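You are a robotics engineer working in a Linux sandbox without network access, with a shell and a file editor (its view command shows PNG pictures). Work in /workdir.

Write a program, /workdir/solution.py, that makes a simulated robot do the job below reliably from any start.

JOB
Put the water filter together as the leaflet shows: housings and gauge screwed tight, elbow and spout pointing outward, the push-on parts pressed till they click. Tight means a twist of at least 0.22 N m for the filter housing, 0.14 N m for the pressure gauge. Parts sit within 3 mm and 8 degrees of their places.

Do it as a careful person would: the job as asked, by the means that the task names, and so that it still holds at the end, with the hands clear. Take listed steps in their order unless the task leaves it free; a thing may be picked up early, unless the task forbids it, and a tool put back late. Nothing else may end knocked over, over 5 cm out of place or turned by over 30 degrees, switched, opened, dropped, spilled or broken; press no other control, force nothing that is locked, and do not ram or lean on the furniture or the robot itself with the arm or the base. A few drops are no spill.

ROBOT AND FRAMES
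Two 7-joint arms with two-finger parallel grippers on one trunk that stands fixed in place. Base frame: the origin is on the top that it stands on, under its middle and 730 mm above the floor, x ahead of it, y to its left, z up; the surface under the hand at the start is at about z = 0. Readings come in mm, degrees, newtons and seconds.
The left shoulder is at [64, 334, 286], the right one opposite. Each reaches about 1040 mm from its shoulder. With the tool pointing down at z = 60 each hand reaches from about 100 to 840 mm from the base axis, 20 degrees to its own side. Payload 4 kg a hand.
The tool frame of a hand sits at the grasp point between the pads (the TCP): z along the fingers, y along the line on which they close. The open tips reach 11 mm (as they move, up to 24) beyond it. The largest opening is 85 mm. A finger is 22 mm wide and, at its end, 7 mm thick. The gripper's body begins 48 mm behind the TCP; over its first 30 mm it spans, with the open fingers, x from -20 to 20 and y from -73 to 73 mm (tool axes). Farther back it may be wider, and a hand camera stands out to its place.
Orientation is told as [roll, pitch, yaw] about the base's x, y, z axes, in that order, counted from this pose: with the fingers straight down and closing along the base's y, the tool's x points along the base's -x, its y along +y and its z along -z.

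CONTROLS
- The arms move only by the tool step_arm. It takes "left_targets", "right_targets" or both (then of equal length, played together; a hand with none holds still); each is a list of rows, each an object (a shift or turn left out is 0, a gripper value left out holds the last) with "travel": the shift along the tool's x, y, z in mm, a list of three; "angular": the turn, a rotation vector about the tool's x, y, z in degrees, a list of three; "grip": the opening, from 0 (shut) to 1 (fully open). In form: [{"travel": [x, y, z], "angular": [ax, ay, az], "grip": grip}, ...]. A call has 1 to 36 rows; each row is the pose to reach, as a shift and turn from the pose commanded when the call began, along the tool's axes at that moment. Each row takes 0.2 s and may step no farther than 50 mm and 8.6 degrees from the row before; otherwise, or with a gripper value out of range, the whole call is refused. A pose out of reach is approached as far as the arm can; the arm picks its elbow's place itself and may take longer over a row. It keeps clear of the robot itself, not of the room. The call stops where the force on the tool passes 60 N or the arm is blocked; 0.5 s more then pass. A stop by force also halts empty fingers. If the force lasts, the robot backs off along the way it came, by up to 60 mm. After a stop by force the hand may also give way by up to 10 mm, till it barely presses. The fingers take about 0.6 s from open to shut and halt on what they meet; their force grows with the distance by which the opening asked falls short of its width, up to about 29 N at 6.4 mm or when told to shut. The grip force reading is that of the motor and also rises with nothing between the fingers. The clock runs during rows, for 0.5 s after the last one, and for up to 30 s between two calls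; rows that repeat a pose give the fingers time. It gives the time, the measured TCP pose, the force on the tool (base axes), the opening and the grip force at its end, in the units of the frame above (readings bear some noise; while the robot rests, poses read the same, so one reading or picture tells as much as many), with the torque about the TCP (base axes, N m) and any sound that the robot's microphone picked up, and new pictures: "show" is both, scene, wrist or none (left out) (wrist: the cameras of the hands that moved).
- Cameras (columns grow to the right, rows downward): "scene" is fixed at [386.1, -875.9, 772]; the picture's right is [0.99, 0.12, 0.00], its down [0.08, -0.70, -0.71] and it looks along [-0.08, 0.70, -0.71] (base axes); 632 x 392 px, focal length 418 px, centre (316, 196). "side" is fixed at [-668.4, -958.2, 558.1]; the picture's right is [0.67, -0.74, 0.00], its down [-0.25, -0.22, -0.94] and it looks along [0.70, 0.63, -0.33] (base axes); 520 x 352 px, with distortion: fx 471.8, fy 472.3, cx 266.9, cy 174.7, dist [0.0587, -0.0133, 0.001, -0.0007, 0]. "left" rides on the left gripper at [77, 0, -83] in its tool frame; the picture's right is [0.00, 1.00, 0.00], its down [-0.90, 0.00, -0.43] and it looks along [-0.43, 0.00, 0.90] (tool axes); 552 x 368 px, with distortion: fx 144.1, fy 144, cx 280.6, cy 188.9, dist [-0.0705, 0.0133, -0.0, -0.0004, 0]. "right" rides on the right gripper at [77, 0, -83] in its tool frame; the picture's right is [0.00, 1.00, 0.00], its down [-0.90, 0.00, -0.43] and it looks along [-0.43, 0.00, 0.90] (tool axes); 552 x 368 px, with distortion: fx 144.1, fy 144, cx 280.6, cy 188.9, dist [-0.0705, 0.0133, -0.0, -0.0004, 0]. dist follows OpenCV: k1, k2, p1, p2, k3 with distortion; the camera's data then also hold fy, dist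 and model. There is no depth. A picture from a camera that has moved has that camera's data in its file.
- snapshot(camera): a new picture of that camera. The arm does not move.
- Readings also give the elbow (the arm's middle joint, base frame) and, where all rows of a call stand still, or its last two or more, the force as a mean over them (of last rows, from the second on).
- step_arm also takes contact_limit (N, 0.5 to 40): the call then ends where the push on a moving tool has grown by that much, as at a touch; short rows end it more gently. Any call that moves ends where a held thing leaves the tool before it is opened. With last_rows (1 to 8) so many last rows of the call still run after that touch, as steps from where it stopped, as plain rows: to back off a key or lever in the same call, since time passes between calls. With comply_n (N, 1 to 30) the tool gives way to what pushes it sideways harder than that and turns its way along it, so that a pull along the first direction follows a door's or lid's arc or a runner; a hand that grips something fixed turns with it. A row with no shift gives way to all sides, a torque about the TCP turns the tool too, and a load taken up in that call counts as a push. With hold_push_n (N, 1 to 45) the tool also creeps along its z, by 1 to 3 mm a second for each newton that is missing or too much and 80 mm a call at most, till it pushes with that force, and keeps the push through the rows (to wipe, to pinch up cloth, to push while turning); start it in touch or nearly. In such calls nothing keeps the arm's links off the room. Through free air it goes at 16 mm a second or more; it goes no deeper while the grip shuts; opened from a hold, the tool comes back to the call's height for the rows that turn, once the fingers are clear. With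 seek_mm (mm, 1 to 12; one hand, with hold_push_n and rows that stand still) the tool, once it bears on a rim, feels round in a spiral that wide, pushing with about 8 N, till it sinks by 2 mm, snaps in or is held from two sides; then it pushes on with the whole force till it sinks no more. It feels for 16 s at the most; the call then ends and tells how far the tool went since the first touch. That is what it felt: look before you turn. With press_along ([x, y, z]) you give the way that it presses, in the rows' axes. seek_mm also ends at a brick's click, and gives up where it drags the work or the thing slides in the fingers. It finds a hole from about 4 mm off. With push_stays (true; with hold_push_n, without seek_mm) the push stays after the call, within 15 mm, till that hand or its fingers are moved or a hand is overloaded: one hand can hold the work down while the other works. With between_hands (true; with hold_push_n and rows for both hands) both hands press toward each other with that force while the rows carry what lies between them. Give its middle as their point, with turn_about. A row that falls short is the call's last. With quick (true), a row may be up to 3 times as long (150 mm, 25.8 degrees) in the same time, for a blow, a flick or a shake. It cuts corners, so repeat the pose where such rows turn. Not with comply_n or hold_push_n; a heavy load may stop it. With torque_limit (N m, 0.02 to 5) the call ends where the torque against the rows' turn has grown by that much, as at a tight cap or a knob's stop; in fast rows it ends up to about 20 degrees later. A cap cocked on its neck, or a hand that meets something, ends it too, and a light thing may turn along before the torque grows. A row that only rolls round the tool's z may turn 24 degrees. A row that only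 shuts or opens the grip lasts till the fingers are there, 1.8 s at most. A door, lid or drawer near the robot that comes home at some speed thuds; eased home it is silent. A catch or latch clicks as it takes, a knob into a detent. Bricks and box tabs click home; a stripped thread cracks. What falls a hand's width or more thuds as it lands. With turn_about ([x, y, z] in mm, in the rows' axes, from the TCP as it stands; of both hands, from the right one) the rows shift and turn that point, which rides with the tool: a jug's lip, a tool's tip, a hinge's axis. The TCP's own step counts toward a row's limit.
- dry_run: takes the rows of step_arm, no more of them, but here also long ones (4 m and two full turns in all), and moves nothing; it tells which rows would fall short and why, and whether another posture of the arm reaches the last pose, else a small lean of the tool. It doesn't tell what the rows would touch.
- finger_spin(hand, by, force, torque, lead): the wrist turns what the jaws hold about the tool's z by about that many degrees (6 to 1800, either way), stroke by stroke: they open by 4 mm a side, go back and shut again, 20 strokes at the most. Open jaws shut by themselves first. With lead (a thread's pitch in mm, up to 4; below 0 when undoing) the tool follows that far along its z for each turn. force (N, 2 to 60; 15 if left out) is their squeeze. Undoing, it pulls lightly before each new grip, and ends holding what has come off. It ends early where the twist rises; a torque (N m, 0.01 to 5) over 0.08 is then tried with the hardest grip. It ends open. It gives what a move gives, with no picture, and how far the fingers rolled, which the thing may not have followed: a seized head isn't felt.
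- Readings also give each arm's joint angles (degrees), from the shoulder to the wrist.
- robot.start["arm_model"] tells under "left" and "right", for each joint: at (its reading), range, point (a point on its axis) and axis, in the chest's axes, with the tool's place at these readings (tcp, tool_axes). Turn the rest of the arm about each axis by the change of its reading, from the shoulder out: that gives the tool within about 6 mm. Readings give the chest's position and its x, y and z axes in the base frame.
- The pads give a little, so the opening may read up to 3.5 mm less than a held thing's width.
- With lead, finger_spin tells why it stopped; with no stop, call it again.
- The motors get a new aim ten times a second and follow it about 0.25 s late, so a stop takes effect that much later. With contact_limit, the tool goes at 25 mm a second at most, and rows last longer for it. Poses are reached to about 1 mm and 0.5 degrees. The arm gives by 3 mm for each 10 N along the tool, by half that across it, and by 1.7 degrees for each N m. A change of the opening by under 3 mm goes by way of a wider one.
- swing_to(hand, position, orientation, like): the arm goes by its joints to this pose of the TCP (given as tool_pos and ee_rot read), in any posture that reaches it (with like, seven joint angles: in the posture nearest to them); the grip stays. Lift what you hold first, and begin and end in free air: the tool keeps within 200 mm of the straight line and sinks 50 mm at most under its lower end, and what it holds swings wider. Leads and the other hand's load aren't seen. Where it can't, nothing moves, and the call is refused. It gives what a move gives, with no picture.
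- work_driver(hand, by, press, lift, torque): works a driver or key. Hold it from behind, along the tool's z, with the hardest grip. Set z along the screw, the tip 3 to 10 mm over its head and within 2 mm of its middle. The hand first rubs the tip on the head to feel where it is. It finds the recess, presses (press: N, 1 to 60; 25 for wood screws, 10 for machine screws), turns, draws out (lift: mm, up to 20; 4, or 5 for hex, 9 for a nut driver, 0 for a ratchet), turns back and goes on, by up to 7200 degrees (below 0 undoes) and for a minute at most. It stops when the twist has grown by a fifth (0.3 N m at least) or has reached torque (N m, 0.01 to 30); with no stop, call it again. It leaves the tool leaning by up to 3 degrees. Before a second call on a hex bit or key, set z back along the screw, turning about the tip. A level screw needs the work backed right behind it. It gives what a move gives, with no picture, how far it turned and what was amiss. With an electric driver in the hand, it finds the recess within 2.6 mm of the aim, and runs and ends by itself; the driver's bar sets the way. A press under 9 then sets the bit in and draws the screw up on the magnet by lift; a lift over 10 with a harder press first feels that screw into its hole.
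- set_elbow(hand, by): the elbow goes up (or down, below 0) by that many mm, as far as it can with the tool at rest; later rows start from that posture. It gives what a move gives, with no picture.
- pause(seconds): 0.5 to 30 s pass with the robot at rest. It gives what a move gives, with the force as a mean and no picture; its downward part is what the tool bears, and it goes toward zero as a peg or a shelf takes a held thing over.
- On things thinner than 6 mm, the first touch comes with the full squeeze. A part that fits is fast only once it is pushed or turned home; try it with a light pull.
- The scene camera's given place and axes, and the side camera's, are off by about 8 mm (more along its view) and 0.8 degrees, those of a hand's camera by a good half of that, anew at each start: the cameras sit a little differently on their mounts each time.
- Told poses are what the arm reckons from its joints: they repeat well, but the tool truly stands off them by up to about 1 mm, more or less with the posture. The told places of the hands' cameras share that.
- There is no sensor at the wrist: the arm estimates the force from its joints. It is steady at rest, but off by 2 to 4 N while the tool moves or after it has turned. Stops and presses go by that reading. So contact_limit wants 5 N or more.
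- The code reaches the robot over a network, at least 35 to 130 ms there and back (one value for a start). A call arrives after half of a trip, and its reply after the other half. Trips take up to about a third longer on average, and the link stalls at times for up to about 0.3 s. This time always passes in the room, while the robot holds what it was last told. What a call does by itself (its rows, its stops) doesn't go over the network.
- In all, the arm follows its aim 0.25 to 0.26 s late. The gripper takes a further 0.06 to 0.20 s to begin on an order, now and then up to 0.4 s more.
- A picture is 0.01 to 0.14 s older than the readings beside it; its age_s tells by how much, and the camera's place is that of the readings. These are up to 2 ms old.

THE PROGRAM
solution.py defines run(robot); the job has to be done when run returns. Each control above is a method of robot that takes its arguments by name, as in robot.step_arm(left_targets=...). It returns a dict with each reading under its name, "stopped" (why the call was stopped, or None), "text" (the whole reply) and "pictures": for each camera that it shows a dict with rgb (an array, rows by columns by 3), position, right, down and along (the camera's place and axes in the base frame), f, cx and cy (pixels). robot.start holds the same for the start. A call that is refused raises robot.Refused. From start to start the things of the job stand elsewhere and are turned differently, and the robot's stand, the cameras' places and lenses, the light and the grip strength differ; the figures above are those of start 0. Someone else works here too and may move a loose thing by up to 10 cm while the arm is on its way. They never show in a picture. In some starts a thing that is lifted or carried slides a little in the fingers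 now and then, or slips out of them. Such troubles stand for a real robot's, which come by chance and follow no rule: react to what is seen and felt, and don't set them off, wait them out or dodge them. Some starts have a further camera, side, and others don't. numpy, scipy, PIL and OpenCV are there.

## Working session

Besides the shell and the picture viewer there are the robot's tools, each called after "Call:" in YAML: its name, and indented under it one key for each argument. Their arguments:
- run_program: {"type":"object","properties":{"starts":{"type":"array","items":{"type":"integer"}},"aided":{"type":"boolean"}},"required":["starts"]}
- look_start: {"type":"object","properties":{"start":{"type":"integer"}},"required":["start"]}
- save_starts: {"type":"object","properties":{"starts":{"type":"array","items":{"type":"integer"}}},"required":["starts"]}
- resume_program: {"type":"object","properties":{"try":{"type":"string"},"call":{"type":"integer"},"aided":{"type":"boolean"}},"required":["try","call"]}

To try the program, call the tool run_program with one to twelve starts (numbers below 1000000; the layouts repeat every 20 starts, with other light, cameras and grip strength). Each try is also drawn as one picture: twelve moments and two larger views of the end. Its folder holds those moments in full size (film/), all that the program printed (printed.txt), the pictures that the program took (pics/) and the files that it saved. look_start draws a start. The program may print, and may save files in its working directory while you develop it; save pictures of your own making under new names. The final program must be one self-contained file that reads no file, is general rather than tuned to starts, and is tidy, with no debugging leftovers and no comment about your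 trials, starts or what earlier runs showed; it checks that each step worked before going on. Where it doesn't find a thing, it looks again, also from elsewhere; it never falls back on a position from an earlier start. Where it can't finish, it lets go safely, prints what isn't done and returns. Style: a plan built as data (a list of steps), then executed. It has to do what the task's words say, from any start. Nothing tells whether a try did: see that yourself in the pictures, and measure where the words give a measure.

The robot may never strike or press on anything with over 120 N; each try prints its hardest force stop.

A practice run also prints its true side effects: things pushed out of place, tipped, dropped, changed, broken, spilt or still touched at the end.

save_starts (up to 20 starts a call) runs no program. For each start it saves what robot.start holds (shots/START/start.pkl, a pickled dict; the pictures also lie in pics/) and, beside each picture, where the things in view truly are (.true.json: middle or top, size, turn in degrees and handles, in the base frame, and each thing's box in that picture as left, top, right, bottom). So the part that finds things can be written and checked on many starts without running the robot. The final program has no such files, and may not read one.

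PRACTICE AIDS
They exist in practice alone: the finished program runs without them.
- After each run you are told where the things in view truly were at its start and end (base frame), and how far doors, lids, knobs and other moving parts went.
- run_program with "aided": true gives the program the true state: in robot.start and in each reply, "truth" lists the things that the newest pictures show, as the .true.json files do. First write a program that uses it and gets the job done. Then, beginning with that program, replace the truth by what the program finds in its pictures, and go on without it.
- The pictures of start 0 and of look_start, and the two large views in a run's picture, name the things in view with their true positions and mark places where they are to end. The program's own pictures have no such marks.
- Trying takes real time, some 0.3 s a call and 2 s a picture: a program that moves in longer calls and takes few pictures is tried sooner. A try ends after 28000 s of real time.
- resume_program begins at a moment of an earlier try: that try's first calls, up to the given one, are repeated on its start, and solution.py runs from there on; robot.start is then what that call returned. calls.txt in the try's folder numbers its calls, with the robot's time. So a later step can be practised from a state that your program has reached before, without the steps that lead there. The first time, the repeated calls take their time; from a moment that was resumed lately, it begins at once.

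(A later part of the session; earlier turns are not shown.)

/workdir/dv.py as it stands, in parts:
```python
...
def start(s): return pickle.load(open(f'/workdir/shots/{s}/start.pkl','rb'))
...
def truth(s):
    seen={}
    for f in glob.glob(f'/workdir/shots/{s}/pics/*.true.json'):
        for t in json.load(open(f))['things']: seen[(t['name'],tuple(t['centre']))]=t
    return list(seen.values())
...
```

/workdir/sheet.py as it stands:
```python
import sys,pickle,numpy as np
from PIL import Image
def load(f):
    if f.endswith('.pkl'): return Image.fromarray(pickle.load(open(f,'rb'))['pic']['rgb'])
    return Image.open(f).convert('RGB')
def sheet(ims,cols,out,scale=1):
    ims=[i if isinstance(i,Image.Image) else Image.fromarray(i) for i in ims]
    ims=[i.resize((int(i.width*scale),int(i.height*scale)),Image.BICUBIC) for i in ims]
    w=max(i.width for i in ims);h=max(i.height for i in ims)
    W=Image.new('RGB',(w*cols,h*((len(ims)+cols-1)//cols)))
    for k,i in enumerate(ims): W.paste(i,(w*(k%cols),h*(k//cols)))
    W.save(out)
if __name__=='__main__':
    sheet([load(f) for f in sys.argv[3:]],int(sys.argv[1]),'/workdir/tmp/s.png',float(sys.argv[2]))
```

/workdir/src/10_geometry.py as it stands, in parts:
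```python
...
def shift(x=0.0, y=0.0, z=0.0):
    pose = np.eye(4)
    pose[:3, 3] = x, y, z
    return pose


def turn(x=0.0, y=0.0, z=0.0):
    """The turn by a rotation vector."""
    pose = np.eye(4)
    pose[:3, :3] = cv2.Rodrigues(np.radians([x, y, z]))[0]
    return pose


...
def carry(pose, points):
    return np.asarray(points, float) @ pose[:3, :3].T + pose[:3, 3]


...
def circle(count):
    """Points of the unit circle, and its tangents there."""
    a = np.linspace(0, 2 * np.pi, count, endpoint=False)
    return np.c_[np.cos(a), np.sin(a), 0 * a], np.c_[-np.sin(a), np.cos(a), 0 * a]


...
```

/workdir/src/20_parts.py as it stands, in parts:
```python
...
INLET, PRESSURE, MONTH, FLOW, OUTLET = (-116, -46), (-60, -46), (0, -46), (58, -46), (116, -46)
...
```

```bash
cd /workdir && cat src/30_vision.py && cat dv.py
```

```text
# ---------------------------------------------------------------- pictures

OPPONENT = np.array([[0.33, 0.34, 0.33], [1, -1, 0], [0.5, 0.5, -1]], np.float32)


class Camera:
    """What is learnt about one camera: its place on its mount and its colour cast."""

    def __init__(self, picture, holder=np.eye(4)):
        told = shift(*picture["position"])
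        axes = np.array([picture["right"], picture["down"], picture["along"]]).T
        told[:3, :3] = Rotation.from_matrix(axes).as_matrix()
        self.mount = inverse(holder) @ told
        self.white = self.wood = None


class View:
    """One picture.  For a hand's camera, holder is the tool's pose and width its opening."""

    def __init__(self, picture, camera, holder=np.eye(4), width=None):
        self.camera, self.holder = camera, holder
        self.rgb = np.asarray(picture["rgb"])
        self.image = self.rgb.astype(np.float32) @ OPPONENT.T
        self.focal = np.array([picture["f"], picture.get("fy", picture["f"])])
        self.centre = np.array([picture["cx"], picture["cy"]])
        self.distortion = np.array(picture.get("dist", np.zeros(5)), float)
        self.size = np.array(self.rgb.shape[1::-1])
        self.open = self.open_pixels(width)

    @property
    def pose(self):
        return self.holder @ self.camera.mount

    def pixels(self, local):
        """Pixels of points given in the camera's frame; those behind it land outside."""
        xy = np.clip(local[..., :2] / np.maximum(local[..., 2:], 1e-3), -4, 4)
        x, y = xy[..., 0], xy[..., 1]
        k1, k2, p1, p2, k3 = self.distortion
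        r = x * x + y * y
        gain = 1 + r * (k1 + r * (k2 + r * k3))
        gain = np.where(r > 2, np.maximum(gain, 0.8), gain)
        bent = np.stack([x * gain + 2 * p1 * x * y + p2 * (r + 2 * x * x),
                         y * gain + p1 * (r + 2 * y * y) + 2 * p2 * x * y], -1)
        return bent * self.focal + self.centre

    def project(self, points):
        return self.pixels(carry(inverse(self.pose), points))

    def rays(self, pixels):
        """Unit rays through pixels, in the camera's frame."""
        lens = np.array([[self.focal[0], 0, self.centre[0]], [0, self.focal[1], self.centre[1]], [0, 0, 1]])
        flat = cv2.undistortPoints(np.asarray(pixels, float).reshape(-1, 1, 2), lens, self.distortion)
        return unit(np.c_[flat[:, 0], np.ones(len(flat))])

    def open_pixels(self, width):
        """1 where the camera's own gripper is not in the way."""
        if width is None:
            return np.ones(self.rgb.shape[:2], np.float32)
        grid = lattice(np.arange(0.5, self.size[0], 2), np.arange(0.5, self.size[1], 2))
        mount = self.camera.mount
        covered = hidden(gripper_blocks(width), mount[:3, 3], carry(mount, 400 * self.rays(grid)))
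        covered = ndimage.binary_dilation(covered.reshape(grid.shape[:2]).T)
        return cv2.resize(1 - covered.astype(np.float32), tuple(map(int, self.size)))

    def shows(self, pixels, border=3):
        inside = ((pixels > border) & (pixels < self.size - 1 - border)).all(-1)
        return inside & (sample(self.open, pixels) > 0.9)

    def tones(self):
        """Per pixel, as logarithms: brightness, red over green, green over blue."""
        r, g, b = np.log(cv2.GaussianBlur(self.rgb.astype(np.float32), (0, 0), 0.5) + 12).transpose(2, 0, 1)
        return np.dstack([(r + g) / 2, r - g, g - b])


def sample(image, pixels, how=cv2.INTER_LINEAR):
    grid = np.clip(pixels, -99, 9999).astype(np.float32)
    if grid.ndim == 2:
        return cv2.remap(image, grid[None], None, how)[0]
    return cv2.remap(image, grid, None, how)


# ---------------------------------------------------------------- fitting models to edges

def find_edges(view, local, tangents, reach):
    """For model points in the camera's frame: the nearest strong edge across each, its normal and weight."""
    at = view.pixels(local)
    along = unit(view.pixels(local + 0.2 * tangents) - at)
    normal = np.c_[-along[:, 1], along[:, 0]]
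    steps = np.arange(-reach - 1, reach + 1.01, 0.25)
    lines = at[:, None] + steps[:, None] * normal[:, None]
    profile = sum(w * sample(view.image, lines + k * along[:, None], cv2.INTER_CUBIC)
                  for k, w in ((-1, 0.25), (0, 0.5), (1, 0.25)))
    slope = np.linalg.norm(profile[:, 6:] - profile[:, :-6], axis=2) / 1.5
    before, here, after, steps = slope[:, :-2], slope[:, 1:-1], slope[:, 2:], steps[4:-4]
    peak = (here >= before) & (here > after) & (here > 4)
    best = np.arange(len(at)), np.argmax(peak * np.sqrt(here) * np.exp(-(steps / reach) ** 2), 1)
    fine = (before[best] - after[best]) / (before[best] - 2 * here[best] + after[best] - 1e-6)
    offset = steps[best[1]] + 0.125 * np.clip(fine, -2, 2)
    return at + offset[:, None] * normal, normal, peak[best] * np.minimum(here[best] / 20, 1)


def visible_outline(view, shapes, in_camera, others):
    """The edge points that a view can show; others are (shapes, pose) that may stand in the way."""
    points, tangents = outline(shapes, inverse(in_camera)[:3, 3])
    seen = view.shows(view.pixels(carry(in_camera, points)))
    in_room = carry(view.pose @ in_camera, points)
    for other, pose in others:
        seen &= ~hidden(other, view.pose[:3, 3], in_room, pose)
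    return points[seen], tangents[seen]


def align(views, shapes, placed, spread, reaches, others=(), start=None):
    """Finds the numbers p for which the model, at placed(p, view) in each camera's frame, lies on edges.

    spread tells how far each number may be from 0.  Returns p and the share of the outline that edges bear out.
    """
    spread = np.asarray(spread, float)
    free = np.flatnonzero(spread)
    p = np.zeros(len(spread)) if start is None else np.array(start, float)
    for reach in reaches:
        errors, slopes, weights = [], [], []
        for view in views:
            now = placed(p, view)
            points, tangents = visible_outline(view, shapes, now, others)
            if len(points) < 5:
                continue
            found, normal, weight = find_edges(view, carry(now, points), tangents @ now[:3, :3].T, reach)
            poses = [now] + [placed(p + 0.02 * np.eye(len(p))[i], view) for i in free]
            off = ((view.pixels(np.array([carry(pose, points) for pose in poses])) - found) * normal).sum(2)
            errors.append(off[0])
            slopes.append((off[1:] - off[0]).T / 0.02)
            weights.append(weight)
        if not errors:
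            return p, 0.0
        errors, slopes, weights = np.concatenate(errors), np.vstack(slopes), np.concatenate(weights)
        step, prior = np.zeros(len(free)), spread[free] ** -2
        for k in range(10):
            w = 0.3 * weights / (max(0.4, 0.5 * reach * 0.7 ** k) ** 2 + (errors + slopes @ step) ** 2)
            step = -np.linalg.solve(slopes.T @ (slopes * w[:, None]) + np.diag(prior),
                                    slopes.T @ (w * errors) + prior * p[free])
        p[free] += step
    return p, float(np.mean(np.sqrt(weights) * np.exp(-((errors + slopes @ step) / 0.9) ** 2)))


def fit(views, shapes, pose, spread, reaches=(4, 3, 2, 2), others=()):
    """Refines a pose; spread holds the play along and about the model's own axes."""
    p, support = align(views, shapes, lambda p, view: inverse(view.pose) @ pose @ nudge(p), spread, reaches, others)
    return pose @ nudge(p), support


def calibrate(camera, views, base, play):
    """Corrects a camera's mount from its views of the base, which may be play mm off; returns the base."""
    def placed(p, view):
        return inverse(view.pose @ nudge(p[:6])) @ base @ nudge(p[6:])

    spread = (6, 6, 6, 0.6, 0.6, 0.6, play, play, 0, 0, 0, play / 4)
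    p, support = align(views, BASE, placed, spread, (9, 7, 5, 4, 3, 2, 2))
    camera.mount = camera.mount @ nudge(p[:6])
    return base @ nudge(p[6:]), support


def base_pattern(yaw, cell):
    """The base from above, in the tones of View.tones with white at 0."""
    span = np.arange(-168, 169, cell)
    x, y, _ = np.moveaxis(carry(turn(z=-yaw), lattice(span, span, [0])[:, :, 0]), 2, 0)
    pattern = np.full(x.shape + (3,), (-0.4, 0.25, 0.45), np.float32)
    pattern[(abs(x) < 140) & (abs(y) < 75)] = 0
    spots = [(s, 24, (-0.5, -0.04, -0.04)) for s in STATIONS]
    spots += [(INLET, 12, (-0.8, 0, 0)), (FLOW, 12, (-0.6, 0, 0))]
    spots += [(PRESSURE, 12, (-0.6, 0.25, 0.8)), (OUTLET, 12, (-0.6, 0.25, 0.8))]
    for (u, v), radius, tone in spots:
        pattern[np.hypot(x - u, y - v) < radius] = tone
    for u, tone in ((0, (-0.9, 0, 0)), (85, (-0.5, -0.4, 0.3))):
        pattern[(abs(x - u) < 25) & (abs(y + 7) < 6)] = tone
    used = (abs(x) < 152) & (abs(y) < 87)
    return cv2.GaussianBlur(pattern, (0, 0), 1), used.astype(np.float32)


def find_base(views, cell=5):
    """The base's pose in the view that shows it best, or None."""
    best, best_support = None, 0.36
    for view in views:
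        grid = lattice(np.arange(-250, 1050, cell), np.arange(-1150, 1150, cell), [PLATE + 3])[:, :, 0]
        pixels = view.project(grid)
        shown = view.shows(pixels)
        above = cv2.GaussianBlur(sample(view.tones(), pixels), (0, 0), 1)
        above[~shown] = np.median(above[shown], 0)
        gain = np.float32([1, 2, 1.5])
        above = (above - above.mean((0, 1))) * gain
        guesses = []
        for yaw in range(0, 360, 6):
            pattern, used = base_pattern(yaw, cell)
            pattern = (pattern - pattern[used > 0].mean(0)) * used[..., None] * gain
            match = sum(cv2.filter2D(above[..., k], -1, pattern[..., k]) for k in range(3))
            power = cv2.filter2D((above ** 2).sum(2), -1, used)
            power -= (cv2.filter2D(above, -1, used) ** 2).sum(2) / used.sum()
            match /= np.sqrt(np.maximum(power, 0) + 0.03 * used.sum())
            at = np.unravel_index(match.argmax(), match.shape)
            guesses.append((match[at], *grid[at][:2], yaw))
        for _, x, y, yaw in sorted(guesses)[-4:]:
            pose, support = fit([view], BASE, shift(x, y) @ turn(z=yaw), (15, 15, 8, 1, 1, 5), (5, 4, 3, 2, 2))
            in_camera = inverse(view.pose) @ pose
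            whole = len(outline(BASE, inverse(in_camera)[:3, 3])[0])
            support *= np.sqrt(len(visible_outline(view, BASE, in_camera, ())[0]) / whole)
            if support > best_support:
                best, best_support = shift(*pose[:2, 3]) @ turn(z=heading(pose)), support
    return best


import pickle,json,glob,time,sys
from core import *
from sheet import sheet
np.set_printoptions(suppress=True,linewidth=200,precision=2)
def start(s): return pickle.load(open(f'/workdir/shots/{s}/start.pkl','rb'))
def toolpose(d,h):
    T=shift(*d[h+'_tool_pos']);T[:3,:3]=Rotation.from_euler('xyz',d[h+'_ee_rot'],degrees=True).as_matrix();return T@FINGERS_DOWN
def start_views(d):
    V={}
    for n,p in d['pictures'].items():
        if n in('left','right'): T=toolpose(d,n);V[n]=View(p,Camera(p,T),T,d[n+'_gripper_width'])
        else: V[n]=View(p,Camera(p))
    return V
def truth(s):
    seen={}
    for f in glob.glob(f'/workdir/shots/{s}/pics/*.true.json'):
        for t in json.load(open(f))['things']: seen[(t['name'],tuple(t['centre']))]=t
    return list(seen.values())
def draw(v,sh,T,k=3,crop=None,im=None,col=(255,0,255)):
    if im is None: im=cv2.resize(v.rgb,None,fx=k,fy=k,interpolation=cv2.INTER_CUBIC)
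    C=inverse(v.pose)@T;P,_=outline(sh,inverse(C)[:3,3]);uv0=v.pixels(carry(C,P));uv=(uv0+.5)*k-.5
    for p in np.clip(uv[v.shows(uv0)],-99,9999): cv2.circle(im,(int(round(p[0])),int(round(p[1]))),1 if k>1 else 0,col,-1)
    if crop:
        c=(uv.min(0)+uv.max(0))/2;im=cv2.getRectSubPix(im,(crop,crop),(float(round(c[0])),float(round(c[1]))))
    return im
```

```bash
cd /workdir && cat kin.py devlib.py body.py
```

```text
import numpy as np
from scipy.spatial.transform import Rotation as Rot
class Arm:
    def __init__(s,start,h):
        m=start['arm_model'][h];C=np.array(start['chest axes']).T;o=np.array(start['chest position'])
        s.at=np.array(m['at']);s.lo,s.hi=np.array(m['range']).T;s.pt=np.array(m['point']+[m['tcp']])@C.T+o;s.ax=np.array(m['axis'])@C.T;s.ax/=np.linalg.norm(s.ax,axis=1)[:,None];s.R=C@np.array(m['tool_axes']).T
    def fk(s,q):
        R=np.eye(3);P=[s.pt[0]];A=[]
        for i in range(7):
            A.append(R@s.ax[i]);R=R@Rot.from_rotvec(s.ax[i]*(q[i]-s.at[i]),degrees=True).as_matrix();P.append(P[-1]+R@(s.pt[i+1]-s.pt[i]))
        return np.array(P),np.array(A),R@s.R
    def ik(s,q,p,R,w=np.ones(7),n=30):
        q=np.array(q,float)
        for i in range(n):
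            P,A,Rq=s.fk(q);e=np.r_[(p-P[-1])/300,Rot.from_matrix(R@Rq.T).as_rotvec()]
            if np.linalg.norm(e)<1e-5: break
            J=np.c_[np.cross(A,P[-1]-P[:7])/300,A].T*w
            d=w*(J.T@np.linalg.solve(J@J.T+1e-4*np.eye(6),e));q+=np.degrees(d*min(1,.4/np.abs(d).max()))
        return q,np.linalg.norm(e)
    def up(s,p,R,j3=0):
        W=p-R[:,2]*309-s.pt[0];az=np.degrees(np.arctan2(W[1],W[0]));yaw=np.degrees(np.arctan2(R[1,0],R[0,0]));g=np.sign(s.ax[0,2])
        q,e=s.ik([g*az,25,j3,95,0,60,g*((yaw-az+180)%360-180)],p,R,np.array([1,1,0,1,1,1,1]),60);q=(q+180)%360-180
        return q,e
import numpy as np, cv2, pickle, json, time
from scipy.spatial.transform import Rotation as Rot
R0=np.diag([-1.,1,-1])
def rot(rpy): return Rot.from_euler('xyz',rpy,degrees=True).as_matrix()@R0
def rpy(R): return Rot.from_matrix(R@R0).as_euler('xyz',degrees=True)
class Dev:
    def __init__(s,robot):
        s.r=robot; s.last=dict(robot.start); s.n=0; s.A={h:Arm(robot.start if 'arm_model' in robot.start else pickle.load(open('/workdir/shots/0/start.pkl','rb')),h) for h in('left','right')}
    def up(s,r):
        s.last.update(r); s.rep=r; return r
    def pose(s,h): return np.array(s.last[h+'_tool_pos']),rot(s.last[h+'_ee_rot'])
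    def move(s,h,p=None,R=None,grip=None,step=45,astep=8,hold=0,**kw):
        p0,Ra=s.pose(h)
        d=np.zeros(3) if p is None else Ra.T@(np.array(p,float)-p0)
        if R is not None and np.ndim(R)==1: R=rot(R)
        a=np.zeros(3) if R is None else Rot.from_matrix(Ra.T@R).as_rotvec(degrees=True)
        n=int(max(1,np.ceil(np.linalg.norm(d)/step),np.ceil(np.linalg.norm(a)/astep)))
        n=min(n,36-hold)
        rows=[dict(travel=(d*k/n).tolist(),angular=(a*k/n).tolist()) for k in list(range(1,n+1))+[n]*hold]
        if grip is not None:
            for r in rows: r['grip']=grip
        r=s.up(s.r.step_arm(**{h+'_targets':rows},**kw))
        if r['stopped'] and 'as was asked' not in r['stopped']: print('STOPPED',r['stopped'])
        return r
    def say(s,h,tag=''):
        r=s.last
        extra=[l for l in r['text'].split('\n') if not l.startswith(('left_','right_','chest','clock','left joints','right joints'))]
        print(tag,'t',r['clock'],*[r[h+k] for k in ('_tool_pos','_ee_rot','_force','_ft_torque','_gripper_width','_gripper_force')],extra)
    def snap(s,c,name):
        r=s.r.snapshot(camera=c)
        pickle.dump(dict(cam=c,pic=r['pictures'][c],truth=r.get('truth'),state={k:v for k,v in s.last.items() if k not in('pictures','truth')}),open(name+'.pkl','wb'))
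        return r
    def swing(s,h,p,R,j3=0):
        if np.ndim(R)==1: R=rot(R)
        q,e=s.A[h].up(np.array(p,float),R,j3)
        if e>1e-3 or (q<s.A[h].lo).any() or (q>s.A[h].hi).any(): print('IK?',q.round(),e)
        t=s.last['clock']
        r=s.up(s.r.swing_to(hand=h,position=list(map(float,p)),orientation=rpy(R).tolist(),like=q.tolist()))
        if r['stopped']: print('swing',round(r['clock']-t,1),(np.array(r[h+'_joint angles'])-q).round(),(np.array(r[h+'_tool_pos'])-p).round(1),r['stopped'])
        return r
    def by(s,h,dz,**k):
        return s.move(h,s.pose(h)[0]+(np.array([0,0,dz]) if np.isscalar(dz) else dz),**k)
    def grip(s,h,w,**k): return s.move(h,grip=float(np.clip(w/85,0,1)),**k)
    def brief(s,h,tag):
        r=s.rep
        extra=[l[:200] for l in r['text'].split('\n') if not l.startswith(('left_','right_','chest','clock','left joints','right joints','stopped in row'))]
        print(' ',tag,r['clock'],r[h+'_tool_pos'],r[h+'_ee_rot'][2],'F',r[h+'_force'],'Tz',r[h+'_ft_torque'][2],'w',r[h+'_gripper_width'],'STOP' if r['stopped'] else '',extra)
    def pick(s,h,x,y,yaw,w,tz,pitch=0):
        R=rot([0,pitch,yaw]);p=np.array([x,y,tz])-R[:,2]*tip(w)
        s.swing(h,p+(0,0,180),R); s.move(h,p+(0,0,15),R,grip=(w+14)/85); s.move(h,p,R,step=8); s.grip(h,0); s.off=inv(frame(*s.pose(h)))@flat(x,y); s.off[1,3]=0; s.by(h,180); s.pitch=pitch
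    def over(s,h,x,y,z,yaw):
        R=rot([0,s.pitch,yaw]);p=np.array([x,y,z])-R@s.off[:3,3]
        s.swing(h,p+(0,0,180-z),R); return p,R
B=flat(283.0,-129.2,-89.9)
MR=frame((-.9,-1.4,3.27),rv((-.12,.33,.38)))
def run(robot):
    d=Dev(robot);h='right'
    d.swing('left',[300,500,350],[0,0,120])
    d.swing(h,[433.3,-402.9,200],[0,0,60]); d.move(h,[433,-403,120]); 
    v=View(d.snap(h,'g')['pictures'][h],frame(*d.pose(h)));v.T=v.tool@NOM@MR;v.w=85
    U,V=np.meshgrid(np.arange(320,500.),np.arange(-500,-320.));o=v.sample(v.project(np.stack([U,V,0*U+28],-1)))
    sc=cv2.GaussianBlur(o[...,0]-2*np.abs(o[...,2]),(0,0),8);i=np.unravel_index(sc.argmax(),sc.shape)
    g=adjust([v],lambda p,v:([Cyl(16.3,20,28,rims=(1,),sides=False)],flat(p['X'],p['Y'])),dict(X=U[i],Y=V[i]),dict(X=5,Y=5),(3,2,2),False);print(g)
    jobs=[('gauge',g['X'],g['Y'],120,36,18,-60,-46,26,16,200),('collar',351,-431,60,36,2,116,-46,26,30,150),('valve',411.3,-177.5,136,16,13,58,-46,26,10,180),('screen',433.7,-252,150,14,17,-116,-46,26,15,150),
      ('dial',280.5,-524.7,60,34,4,0,-46,26,8,180),('knob',154.4,-51.4,180,28,5,58,-46,46,12,180),('elbow',174.3,-390.7,91.7,31,12,-116,-46,26,25,180),('spout',82.6,36.9,267,20,115,116,-46,34,22,270),
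      ('ring',208,75.3,180,56,15.5,0,30,9,18,150)]
    for n,x,y,yaw,w,tz,u,vv,seat,depth,yaw2 in jobs:
        h='right'
        if n=='elbow':
            d.swing('right',[400,-600,330],[0,0,150]);h='left';yaw=181.7;yaw2=-89.9
        if n=='spout': d.swing('left',[300,500,350],[0,0,120])
        d.pick(h,x,y,yaw,w,tz)
        p,R=d.over(h,*app(B,(u+1.4,vv+1.4,seat)),yaw2); print(n,'seat',p.round(1))
        d.move(h,p+(0,0,depth+4),R); d.move(h,p+(0,0,depth+3),R); d.snap(h,f'{n}_hover')
        d.move(h,p-(0,0,3),R,contact_limit=6,step=2); d.brief(h,'touch')
        d.move(h,hold=5,hold_push_n=5); d.brief(h,'push5')
        if d.pose(h)[0][2]>p[2]+5: d.move(h,hold=5,hold_push_n=8,seek_mm=5); d.brief(h,'seek')
        if n=='gauge':
            for k in (dict(by=60,lead=1.5,torque=.2),)*2+(dict(by=600,lead=1.5,torque=.2),)*3:
                d.up(robot.finger_spin(hand=h,**k)); d.brief(h,'spin'); d.snap(h,f'gs{int(d.last["clock"])}')
                if d.rep['stopped']: break
        else:
            for f in (12,20,30) if n not in('ring','collar','screen') else (12,): d.move(h,hold=6,hold_push_n=f); d.brief(h,f'push{f}')
            d.move(h,hold=6,hold_push_n=1)
            d.by(h,8,contact_limit=6,step=1); d.brief(h,'pull')
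            d.move(h,hold=6,hold_push_n=3); d.brief(h,f'push')
        d.grip(h,w+10); d.by(h,200-seat); d.snap(h,n+'_done')
        print('  true',[(t['name'],t['centre'],t['foot_top_z'],t['tilt'],t['yaw']) for t in d.last['truth'] if n in t['name'] and np.linalg.norm(np.array(t['centre'][:2])-p[:2])<30])
```

View /workdir/start0/pics/000_scene.png

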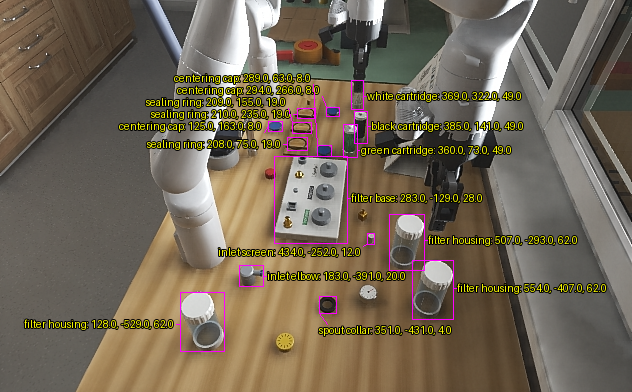

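View /workdir/start0/pics/000_right.png

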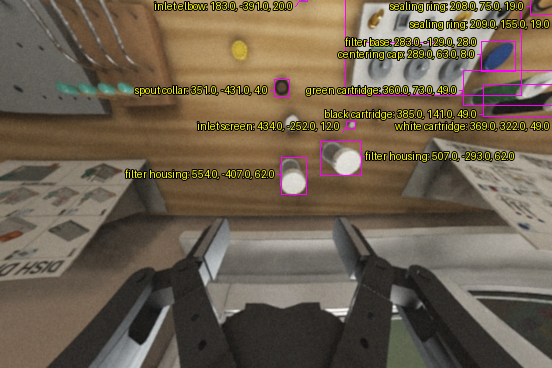

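```bash
cd /workdir && python3 sheet.py 4 0.78 $(for s in $(seq 0 19); do ls shots/$s/pics/*scene.png | head -1; done) && python3 - <<'E'
from dv import *
for s in range(20):
    d=start(s);T=truth(s)
    b=[t for t in T if 'base' in t['name']][0]
    print(s,'base',b['centre'][:2],b['yaw'],'L',d['left_tool_pos'],'R',d['right_tool_pos'],list(d['pictures']))
print(truth(0)[:3])
print(start(0)['arm_model'])
E
```

```text
0 base [283.0, -129.0] -90.0 L [376.2, 14.3, 277.1] R [504.9, -435.1, 334.6] ['scene', 'right', 'left', 'side']
1 base [242.0, 66.0] 86.0 L [352.0, 498.2, 357.3] R [370.4, 67.0, 336.8] ['scene', 'right', 'left', 'side']
2 base [254.0, 132.0] -88.0 L [414.8, 627.9, 266.1] R [450.4, 91.3, 290.6] ['scene', 'right', 'left', 'side']
3 base [335.0, -209.0] -7.0 L [374.9, -33.4, 280.3] R [415.9, -492.9, 345.2] ['scene', 'right', 'left', 'side']
4 base [532.0, -127.0] 179.0 L [542.9, -29.2, 281.3] R [389.1, -543.5, 303.6] ['scene', 'right', 'left', 'side']
5 base [255.0, 30.0] -90.0 L [483.3, 399.5, 339.4] R [375.6, 7.6, 303.4] ['scene', 'right', 'left', 'side']
6 base [278.0, 245.0] -90.0 L [460.0, 480.6, 256.2] R [373.9, 37.2, 339.6] ['scene', 'right', 'left', 'side']
7 base [188.0, -82.0] -85.0 L [489.5, 236.9, 298.6] R [501.5, -208.3, 249.2] ['scene', 'right', 'left', 'side']
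8 base [269.0, 72.0] -93.0 L [385.4, 505.2, 349.2] R [451.7, 83.3, 266.9] ['scene', 'right', 'left', 'side']
9 base [231.0, 170.0] -96.0 L [430.1, 456.3, 355.3] R [370.3, 62.2, 339.7] ['scene', 'right', 'left', 'side']
10 base [255.0, -120.0] -90.0 L [444.9, 115.1, 323.5] R [424.7, -178.6, 335.5] ['scene', 'right', 'left', 'side']
11 base [255.0, 148.0] -88.0 L [435.4, 650.2, 289.9] R [373.0, 49.4, 295.1] ['scene', 'right', 'left', 'side']
12 base [246.0, 484.0] -89.0 L [406.5, 457.0, 287.7] R [374.9, 26.8, 289.1] ['scene', 'right', 'left', 'side']
13 base [334.0, 128.0] 177.0 L [516.3, 457.7, 278.4] R [373.5, -44.4, 314.3] ['scene', 'right', 'left', 'side']
14 base [240.0, -464.0] 91.0 L [371.6, -58.8, 327.5] R [391.1, -489.5, 334.1] ['scene', 'right', 'left', 'side']
15 base [212.0, 571.0] -83.0 L [492.9, 509.9, 330.2] R [373.3, 45.1, 311.0] ['scene', 'right', 'left', 'side']
16 base [246.0, 644.0] 3.0 L [69.7, 805.7, 253.6] R [374.9, 36.3, 269.0] ['scene', 'right', 'left', 'side']
17 base [238.0, 265.0] -87.0 L [433.7, 587.0, 275.3] R [375.1, 30.3, 350.5] ['scene', 'right', 'left', 'side']
18 base [243.0, 367.0] -88.0 L [423.4, 476.1, 297.4] R [376.3, 1.5, 330.3] ['scene', 'right', 'left', 'side']
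19 base [255.0, 180.0] -90.0 L [385.4, 582.8, 356.3] R [371.0, 61.4, 326.1] ['scene', 'right', 'left', 'side']
[{'name': 'filter base', 'centre': [283.0, -129.0, 28.0], 'size': [280.0, 150.0, 55.0], 'yaw': -90.0, 'tilt': 0, 'foot_top_z': [0.0, 55.0], 'box': [139, 72, 282, 152]}, {'name': 'sealing ring', 'centre': [210.0, 235.0, 19.0], 'size': [56.0, 56.0, 4.0], 'yaw': 89.0, 'tilt': 0, 'foot_top_z': [17.0, 21.0], 'box': [378, 59, 408, 94]}, {'name': 'white cartridge', 'centre': [369.0, 322.0, 49.0], 'size': [36.0, 36.0, 98.0], 'yaw': 127.0, 'tilt': 0, 'foot_top_z': [0.0, 98.0], 'box': [394, 147, 442, 171]}]
{'left': {'at': [41.68, 20.53, -4.39, 86.8, 1.57, 72.68, 133.46], 'range': [[-175.0, 175.0], [-126.0, 126.0], [-175.0, 175.0], [2.0, 145.0], [-175.0, 175.0], [-117.0, 117.0], [-175.0, 175.0]], 'point': [[60.0, 330.0, -128.3], [63.6, 334.0, 0.0], [122.9, 289.7, 197.0], [173.5, 236.2, 394.2], [306.5, 87.9, 332.5], [376.3, 14.7, 301.1], [376.2, 14.4, 133.6]], 'axis': [[0.0, 0.0, -1.0], [0.6649, 0.7469, 0.0], [0.262, -0.2332, 0.9365], [0.7165, 0.6971, -0.0268], [0.6601, -0.69, -0.2969], [0.7224, 0.6915, -0.0007], [0.0001, -0.0011, -1.0]], 'slides': [False, False, False, False, False, False, False], 'tcp': [376.2, 14.3, -8.4], 'tool_axes': [[-1.0, -0.0051, -0.0001], [-0.0051, 1.0, -0.0011], [0.0001, -0.0011, -1.0]]}, 'right': {'at': [24.25, 27.73, 62.48, 78.12, -24.39, 88.34, -143.95], 'range': [[-175.0, 175.0], [-126.0, 126.0], [-175.0, 175.0], [2.0, 145.0], [-175.0, 175.0], [-117.0, 117.0], [-175.0, 175.0]], 'point': [[60.0, -330.0, -128.3], [62.2, -334.9, 0.0], [154.1, -300.5, 186.3], [246.7, -255.6, 369.8], [418.6, -373.3, 361.3], [504.3, -435.4, 358.3], [504.5, -435.3, 190.9]], 'axis': [[0.0, 0.0, 1.0], [-0.4107, 0.9118, 0.0], [-0.4242, -0.1911, -0.8852], [0.526, 0.7437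, -0.4126], [-0.8087, 0.5876, 0.0282], [0.5878, 0.809, 0.0001], [-0.0006, 0.0003, 1.0]], 'slides': [False, False, False, False, False, False, False], 'tcp': [504.6, -435.3, 48.8], 'tool_axes': [[-1.0, -0.0009, -0.0006], [-0.0009, 1.0, -0.0003], [0.0006, -0.0003, -1.0]]}}
```

View /workdir/tmp/s.png

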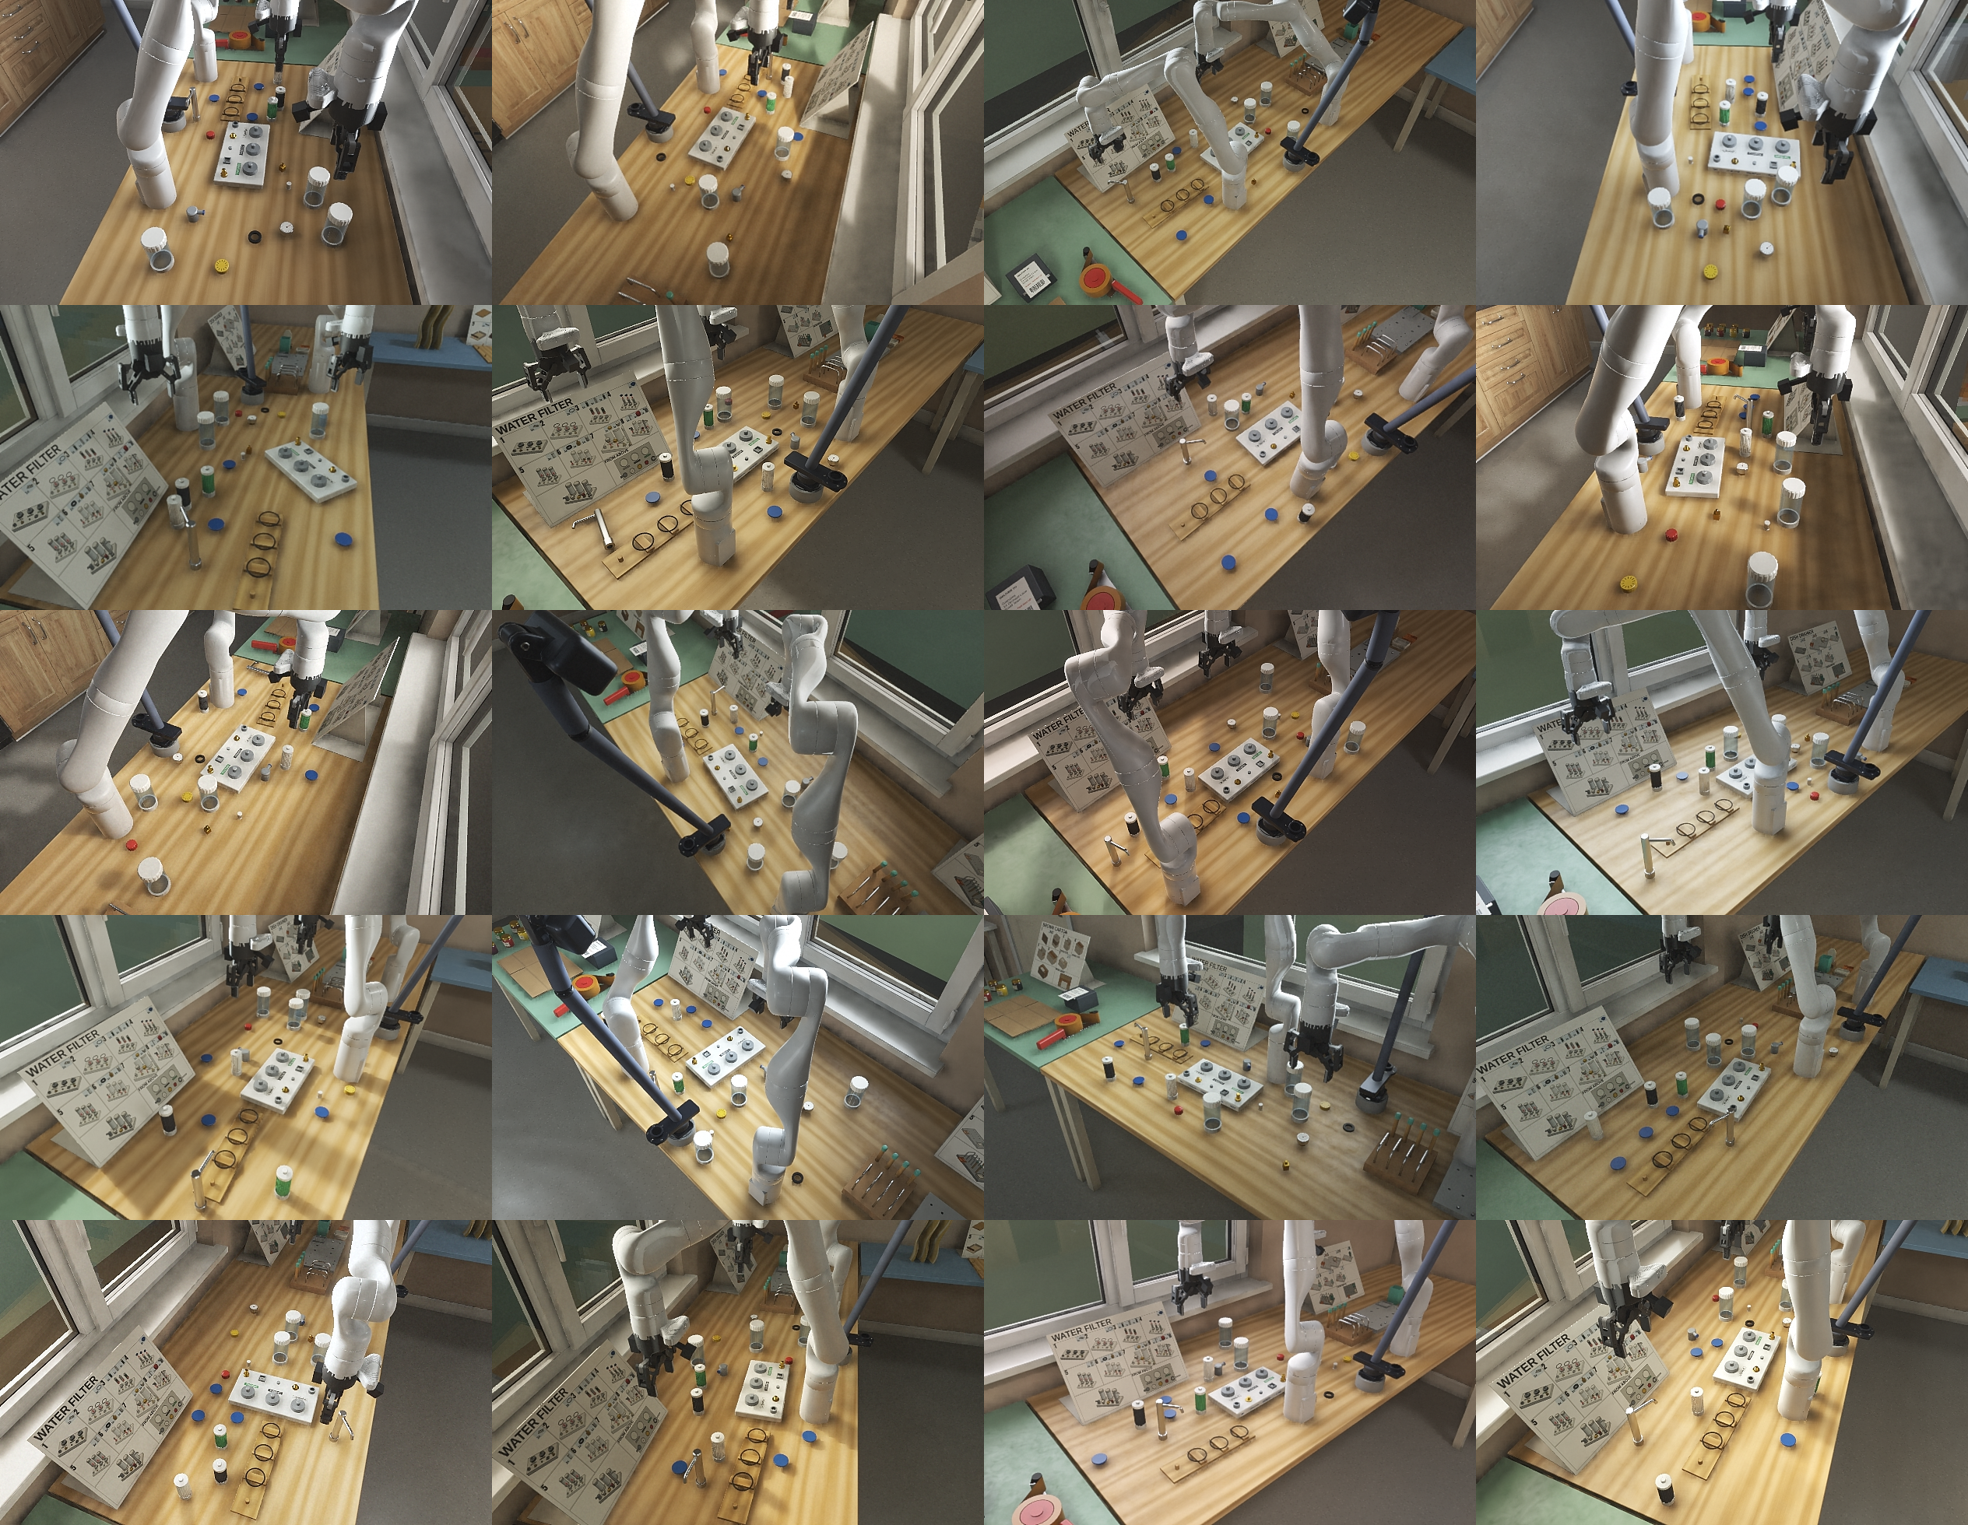

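```bash
cd /workdir && cat > mapdraw.py <<'E'
from dv import *
K=0.22
def P(x,y): return (int((1150-y)*K),int((900-x)*K))
def blank(s,title=''):
    im=np.full((int(1150*K),int(2300*K),3),255,np.uint8)
    for y in(330,-330):
        cv2.circle(im,P(60,y),int(46*K),(0,0,0),-1);cv2.circle(im,P(60,y),int(245*K),(200,200,200),1);cv2.circle(im,P(60,y),int(715*K),(200,200,200),1)
    cv2.circle(im,P(0,0),int(45*K),(90,90,90),-1)
    C={'ring':(0,0,0),'cartridge':(0,160,0),'cap':(0,0,255),'housing':(0,200,200),'screen':(255,0,255),'collar':(100,50,0),'elbow':(255,128,0)}
    for t in truth(s%20):
        x,y,_=t['centre']
        if 'base' in t['name']:
            T=shift(x,y)@turn(z=t['yaw']);q=carry(T,[(-140,-75,0),(140,-75,0),(140,75,0),(-140,75,0)])
            cv2.polylines(im,[np.array([P(*p[:2]) for p in q])],True,(255,0,0))
            for u in STATIONS: cv2.circle(im,P(*carry(T,(*u,0))[:2]),5,(255,0,0))
            cv2.circle(im,P(*carry(T,(*OUTLET,0))[:2]),2,(255,0,0))
        else:
            for k,c in C.items():
                if t['name'].endswith(k): cv2.circle(im,P(x,y),max(2,int(t['size'][1]/2*K)),c,1 if k=='ring' else -1)
    cv2.putText(im,f'{s} {title}',(5,18),0,.6,(0,0,0));cv2.rectangle(im,(0,0),im.shape[1::-1],(0,0,0))
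    return im
if __name__=='__main__': sheet([blank(s) for s in range(20)],4,'tmp/s.png',1)
E
python3 mapdraw.py; cat sheet.py; ls runs/003*/ | head -40; cat runs/007*/calls.txt | head -30
```

```text
import sys,pickle,numpy as np
from PIL import Image
def load(f):
    if f.endswith('.pkl'): return Image.fromarray(pickle.load(open(f,'rb'))['pic']['rgb'])
    return Image.open(f).convert('RGB')
def sheet(ims,cols,out,scale=1):
    ims=[i if isinstance(i,Image.Image) else Image.fromarray(i) for i in ims]
    ims=[i.resize((int(i.width*scale),int(i.height*scale)),Image.BICUBIC) for i in ims]
    w=max(i.width for i in ims);h=max(i.height for i in ims)
    W=Image.new('RGB',(w*cols,h*((len(ims)+cols-1)//cols)))
    for k,i in enumerate(ims): W.paste(i,(w*(k%cols),h*(k//cols)))
    W.save(out)
if __name__=='__main__':
    sheet([load(f) for f in sys.argv[3:]],int(sys.argv[1]),'/workdir/tmp/s.png',float(sys.argv[2]))
c0.pkl
c1.pkl
c2.pkl
c3.pkl
c4.pkl
c5.pkl
c6.pkl
c7.pkl
calls.txt
cart0.pkl
cart1.pkl
film
film.png
pics
printed.txt
ring0.pkl
ring1.pkl
s0.pkl
s1.pkl
s2.pkl
s3.pkl
solution.py
sp0.pkl
sp1.pkl
sp2.pkl
1 4.1 s swing_to
2 7.6 s swing_to
3 8.6 s step_arm
4 8.7 s snapshot
5 12.5 s swing_to
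6 13.9 s step_arm
7 14.9 s step_arm
8 16.4 s step_arm
9 18.0 s step_arm
10 21.6 s swing_to
11 22.8 s step_arm
12 23.6 s step_arm
13 23.7 s snapshot
14 25.7 s step_arm
15 27.5 s step_arm
16 31.6 s step_arm
17 37.7 s finger_spin
18 37.8 s snapshot
19 44.1 s finger_spin
20 44.2 s snapshot
21 91.7 s finger_spin
22 91.8 s snapshot
23 148.9 s finger_spin
24 149.0 s snapshot
25 165.1 s finger_spin
26 165.2 s snapshot
27 166.2 s step_arm
28 167.5 s step_arm
29 167.6 s snapshot
30 173.5 s swing_to
```

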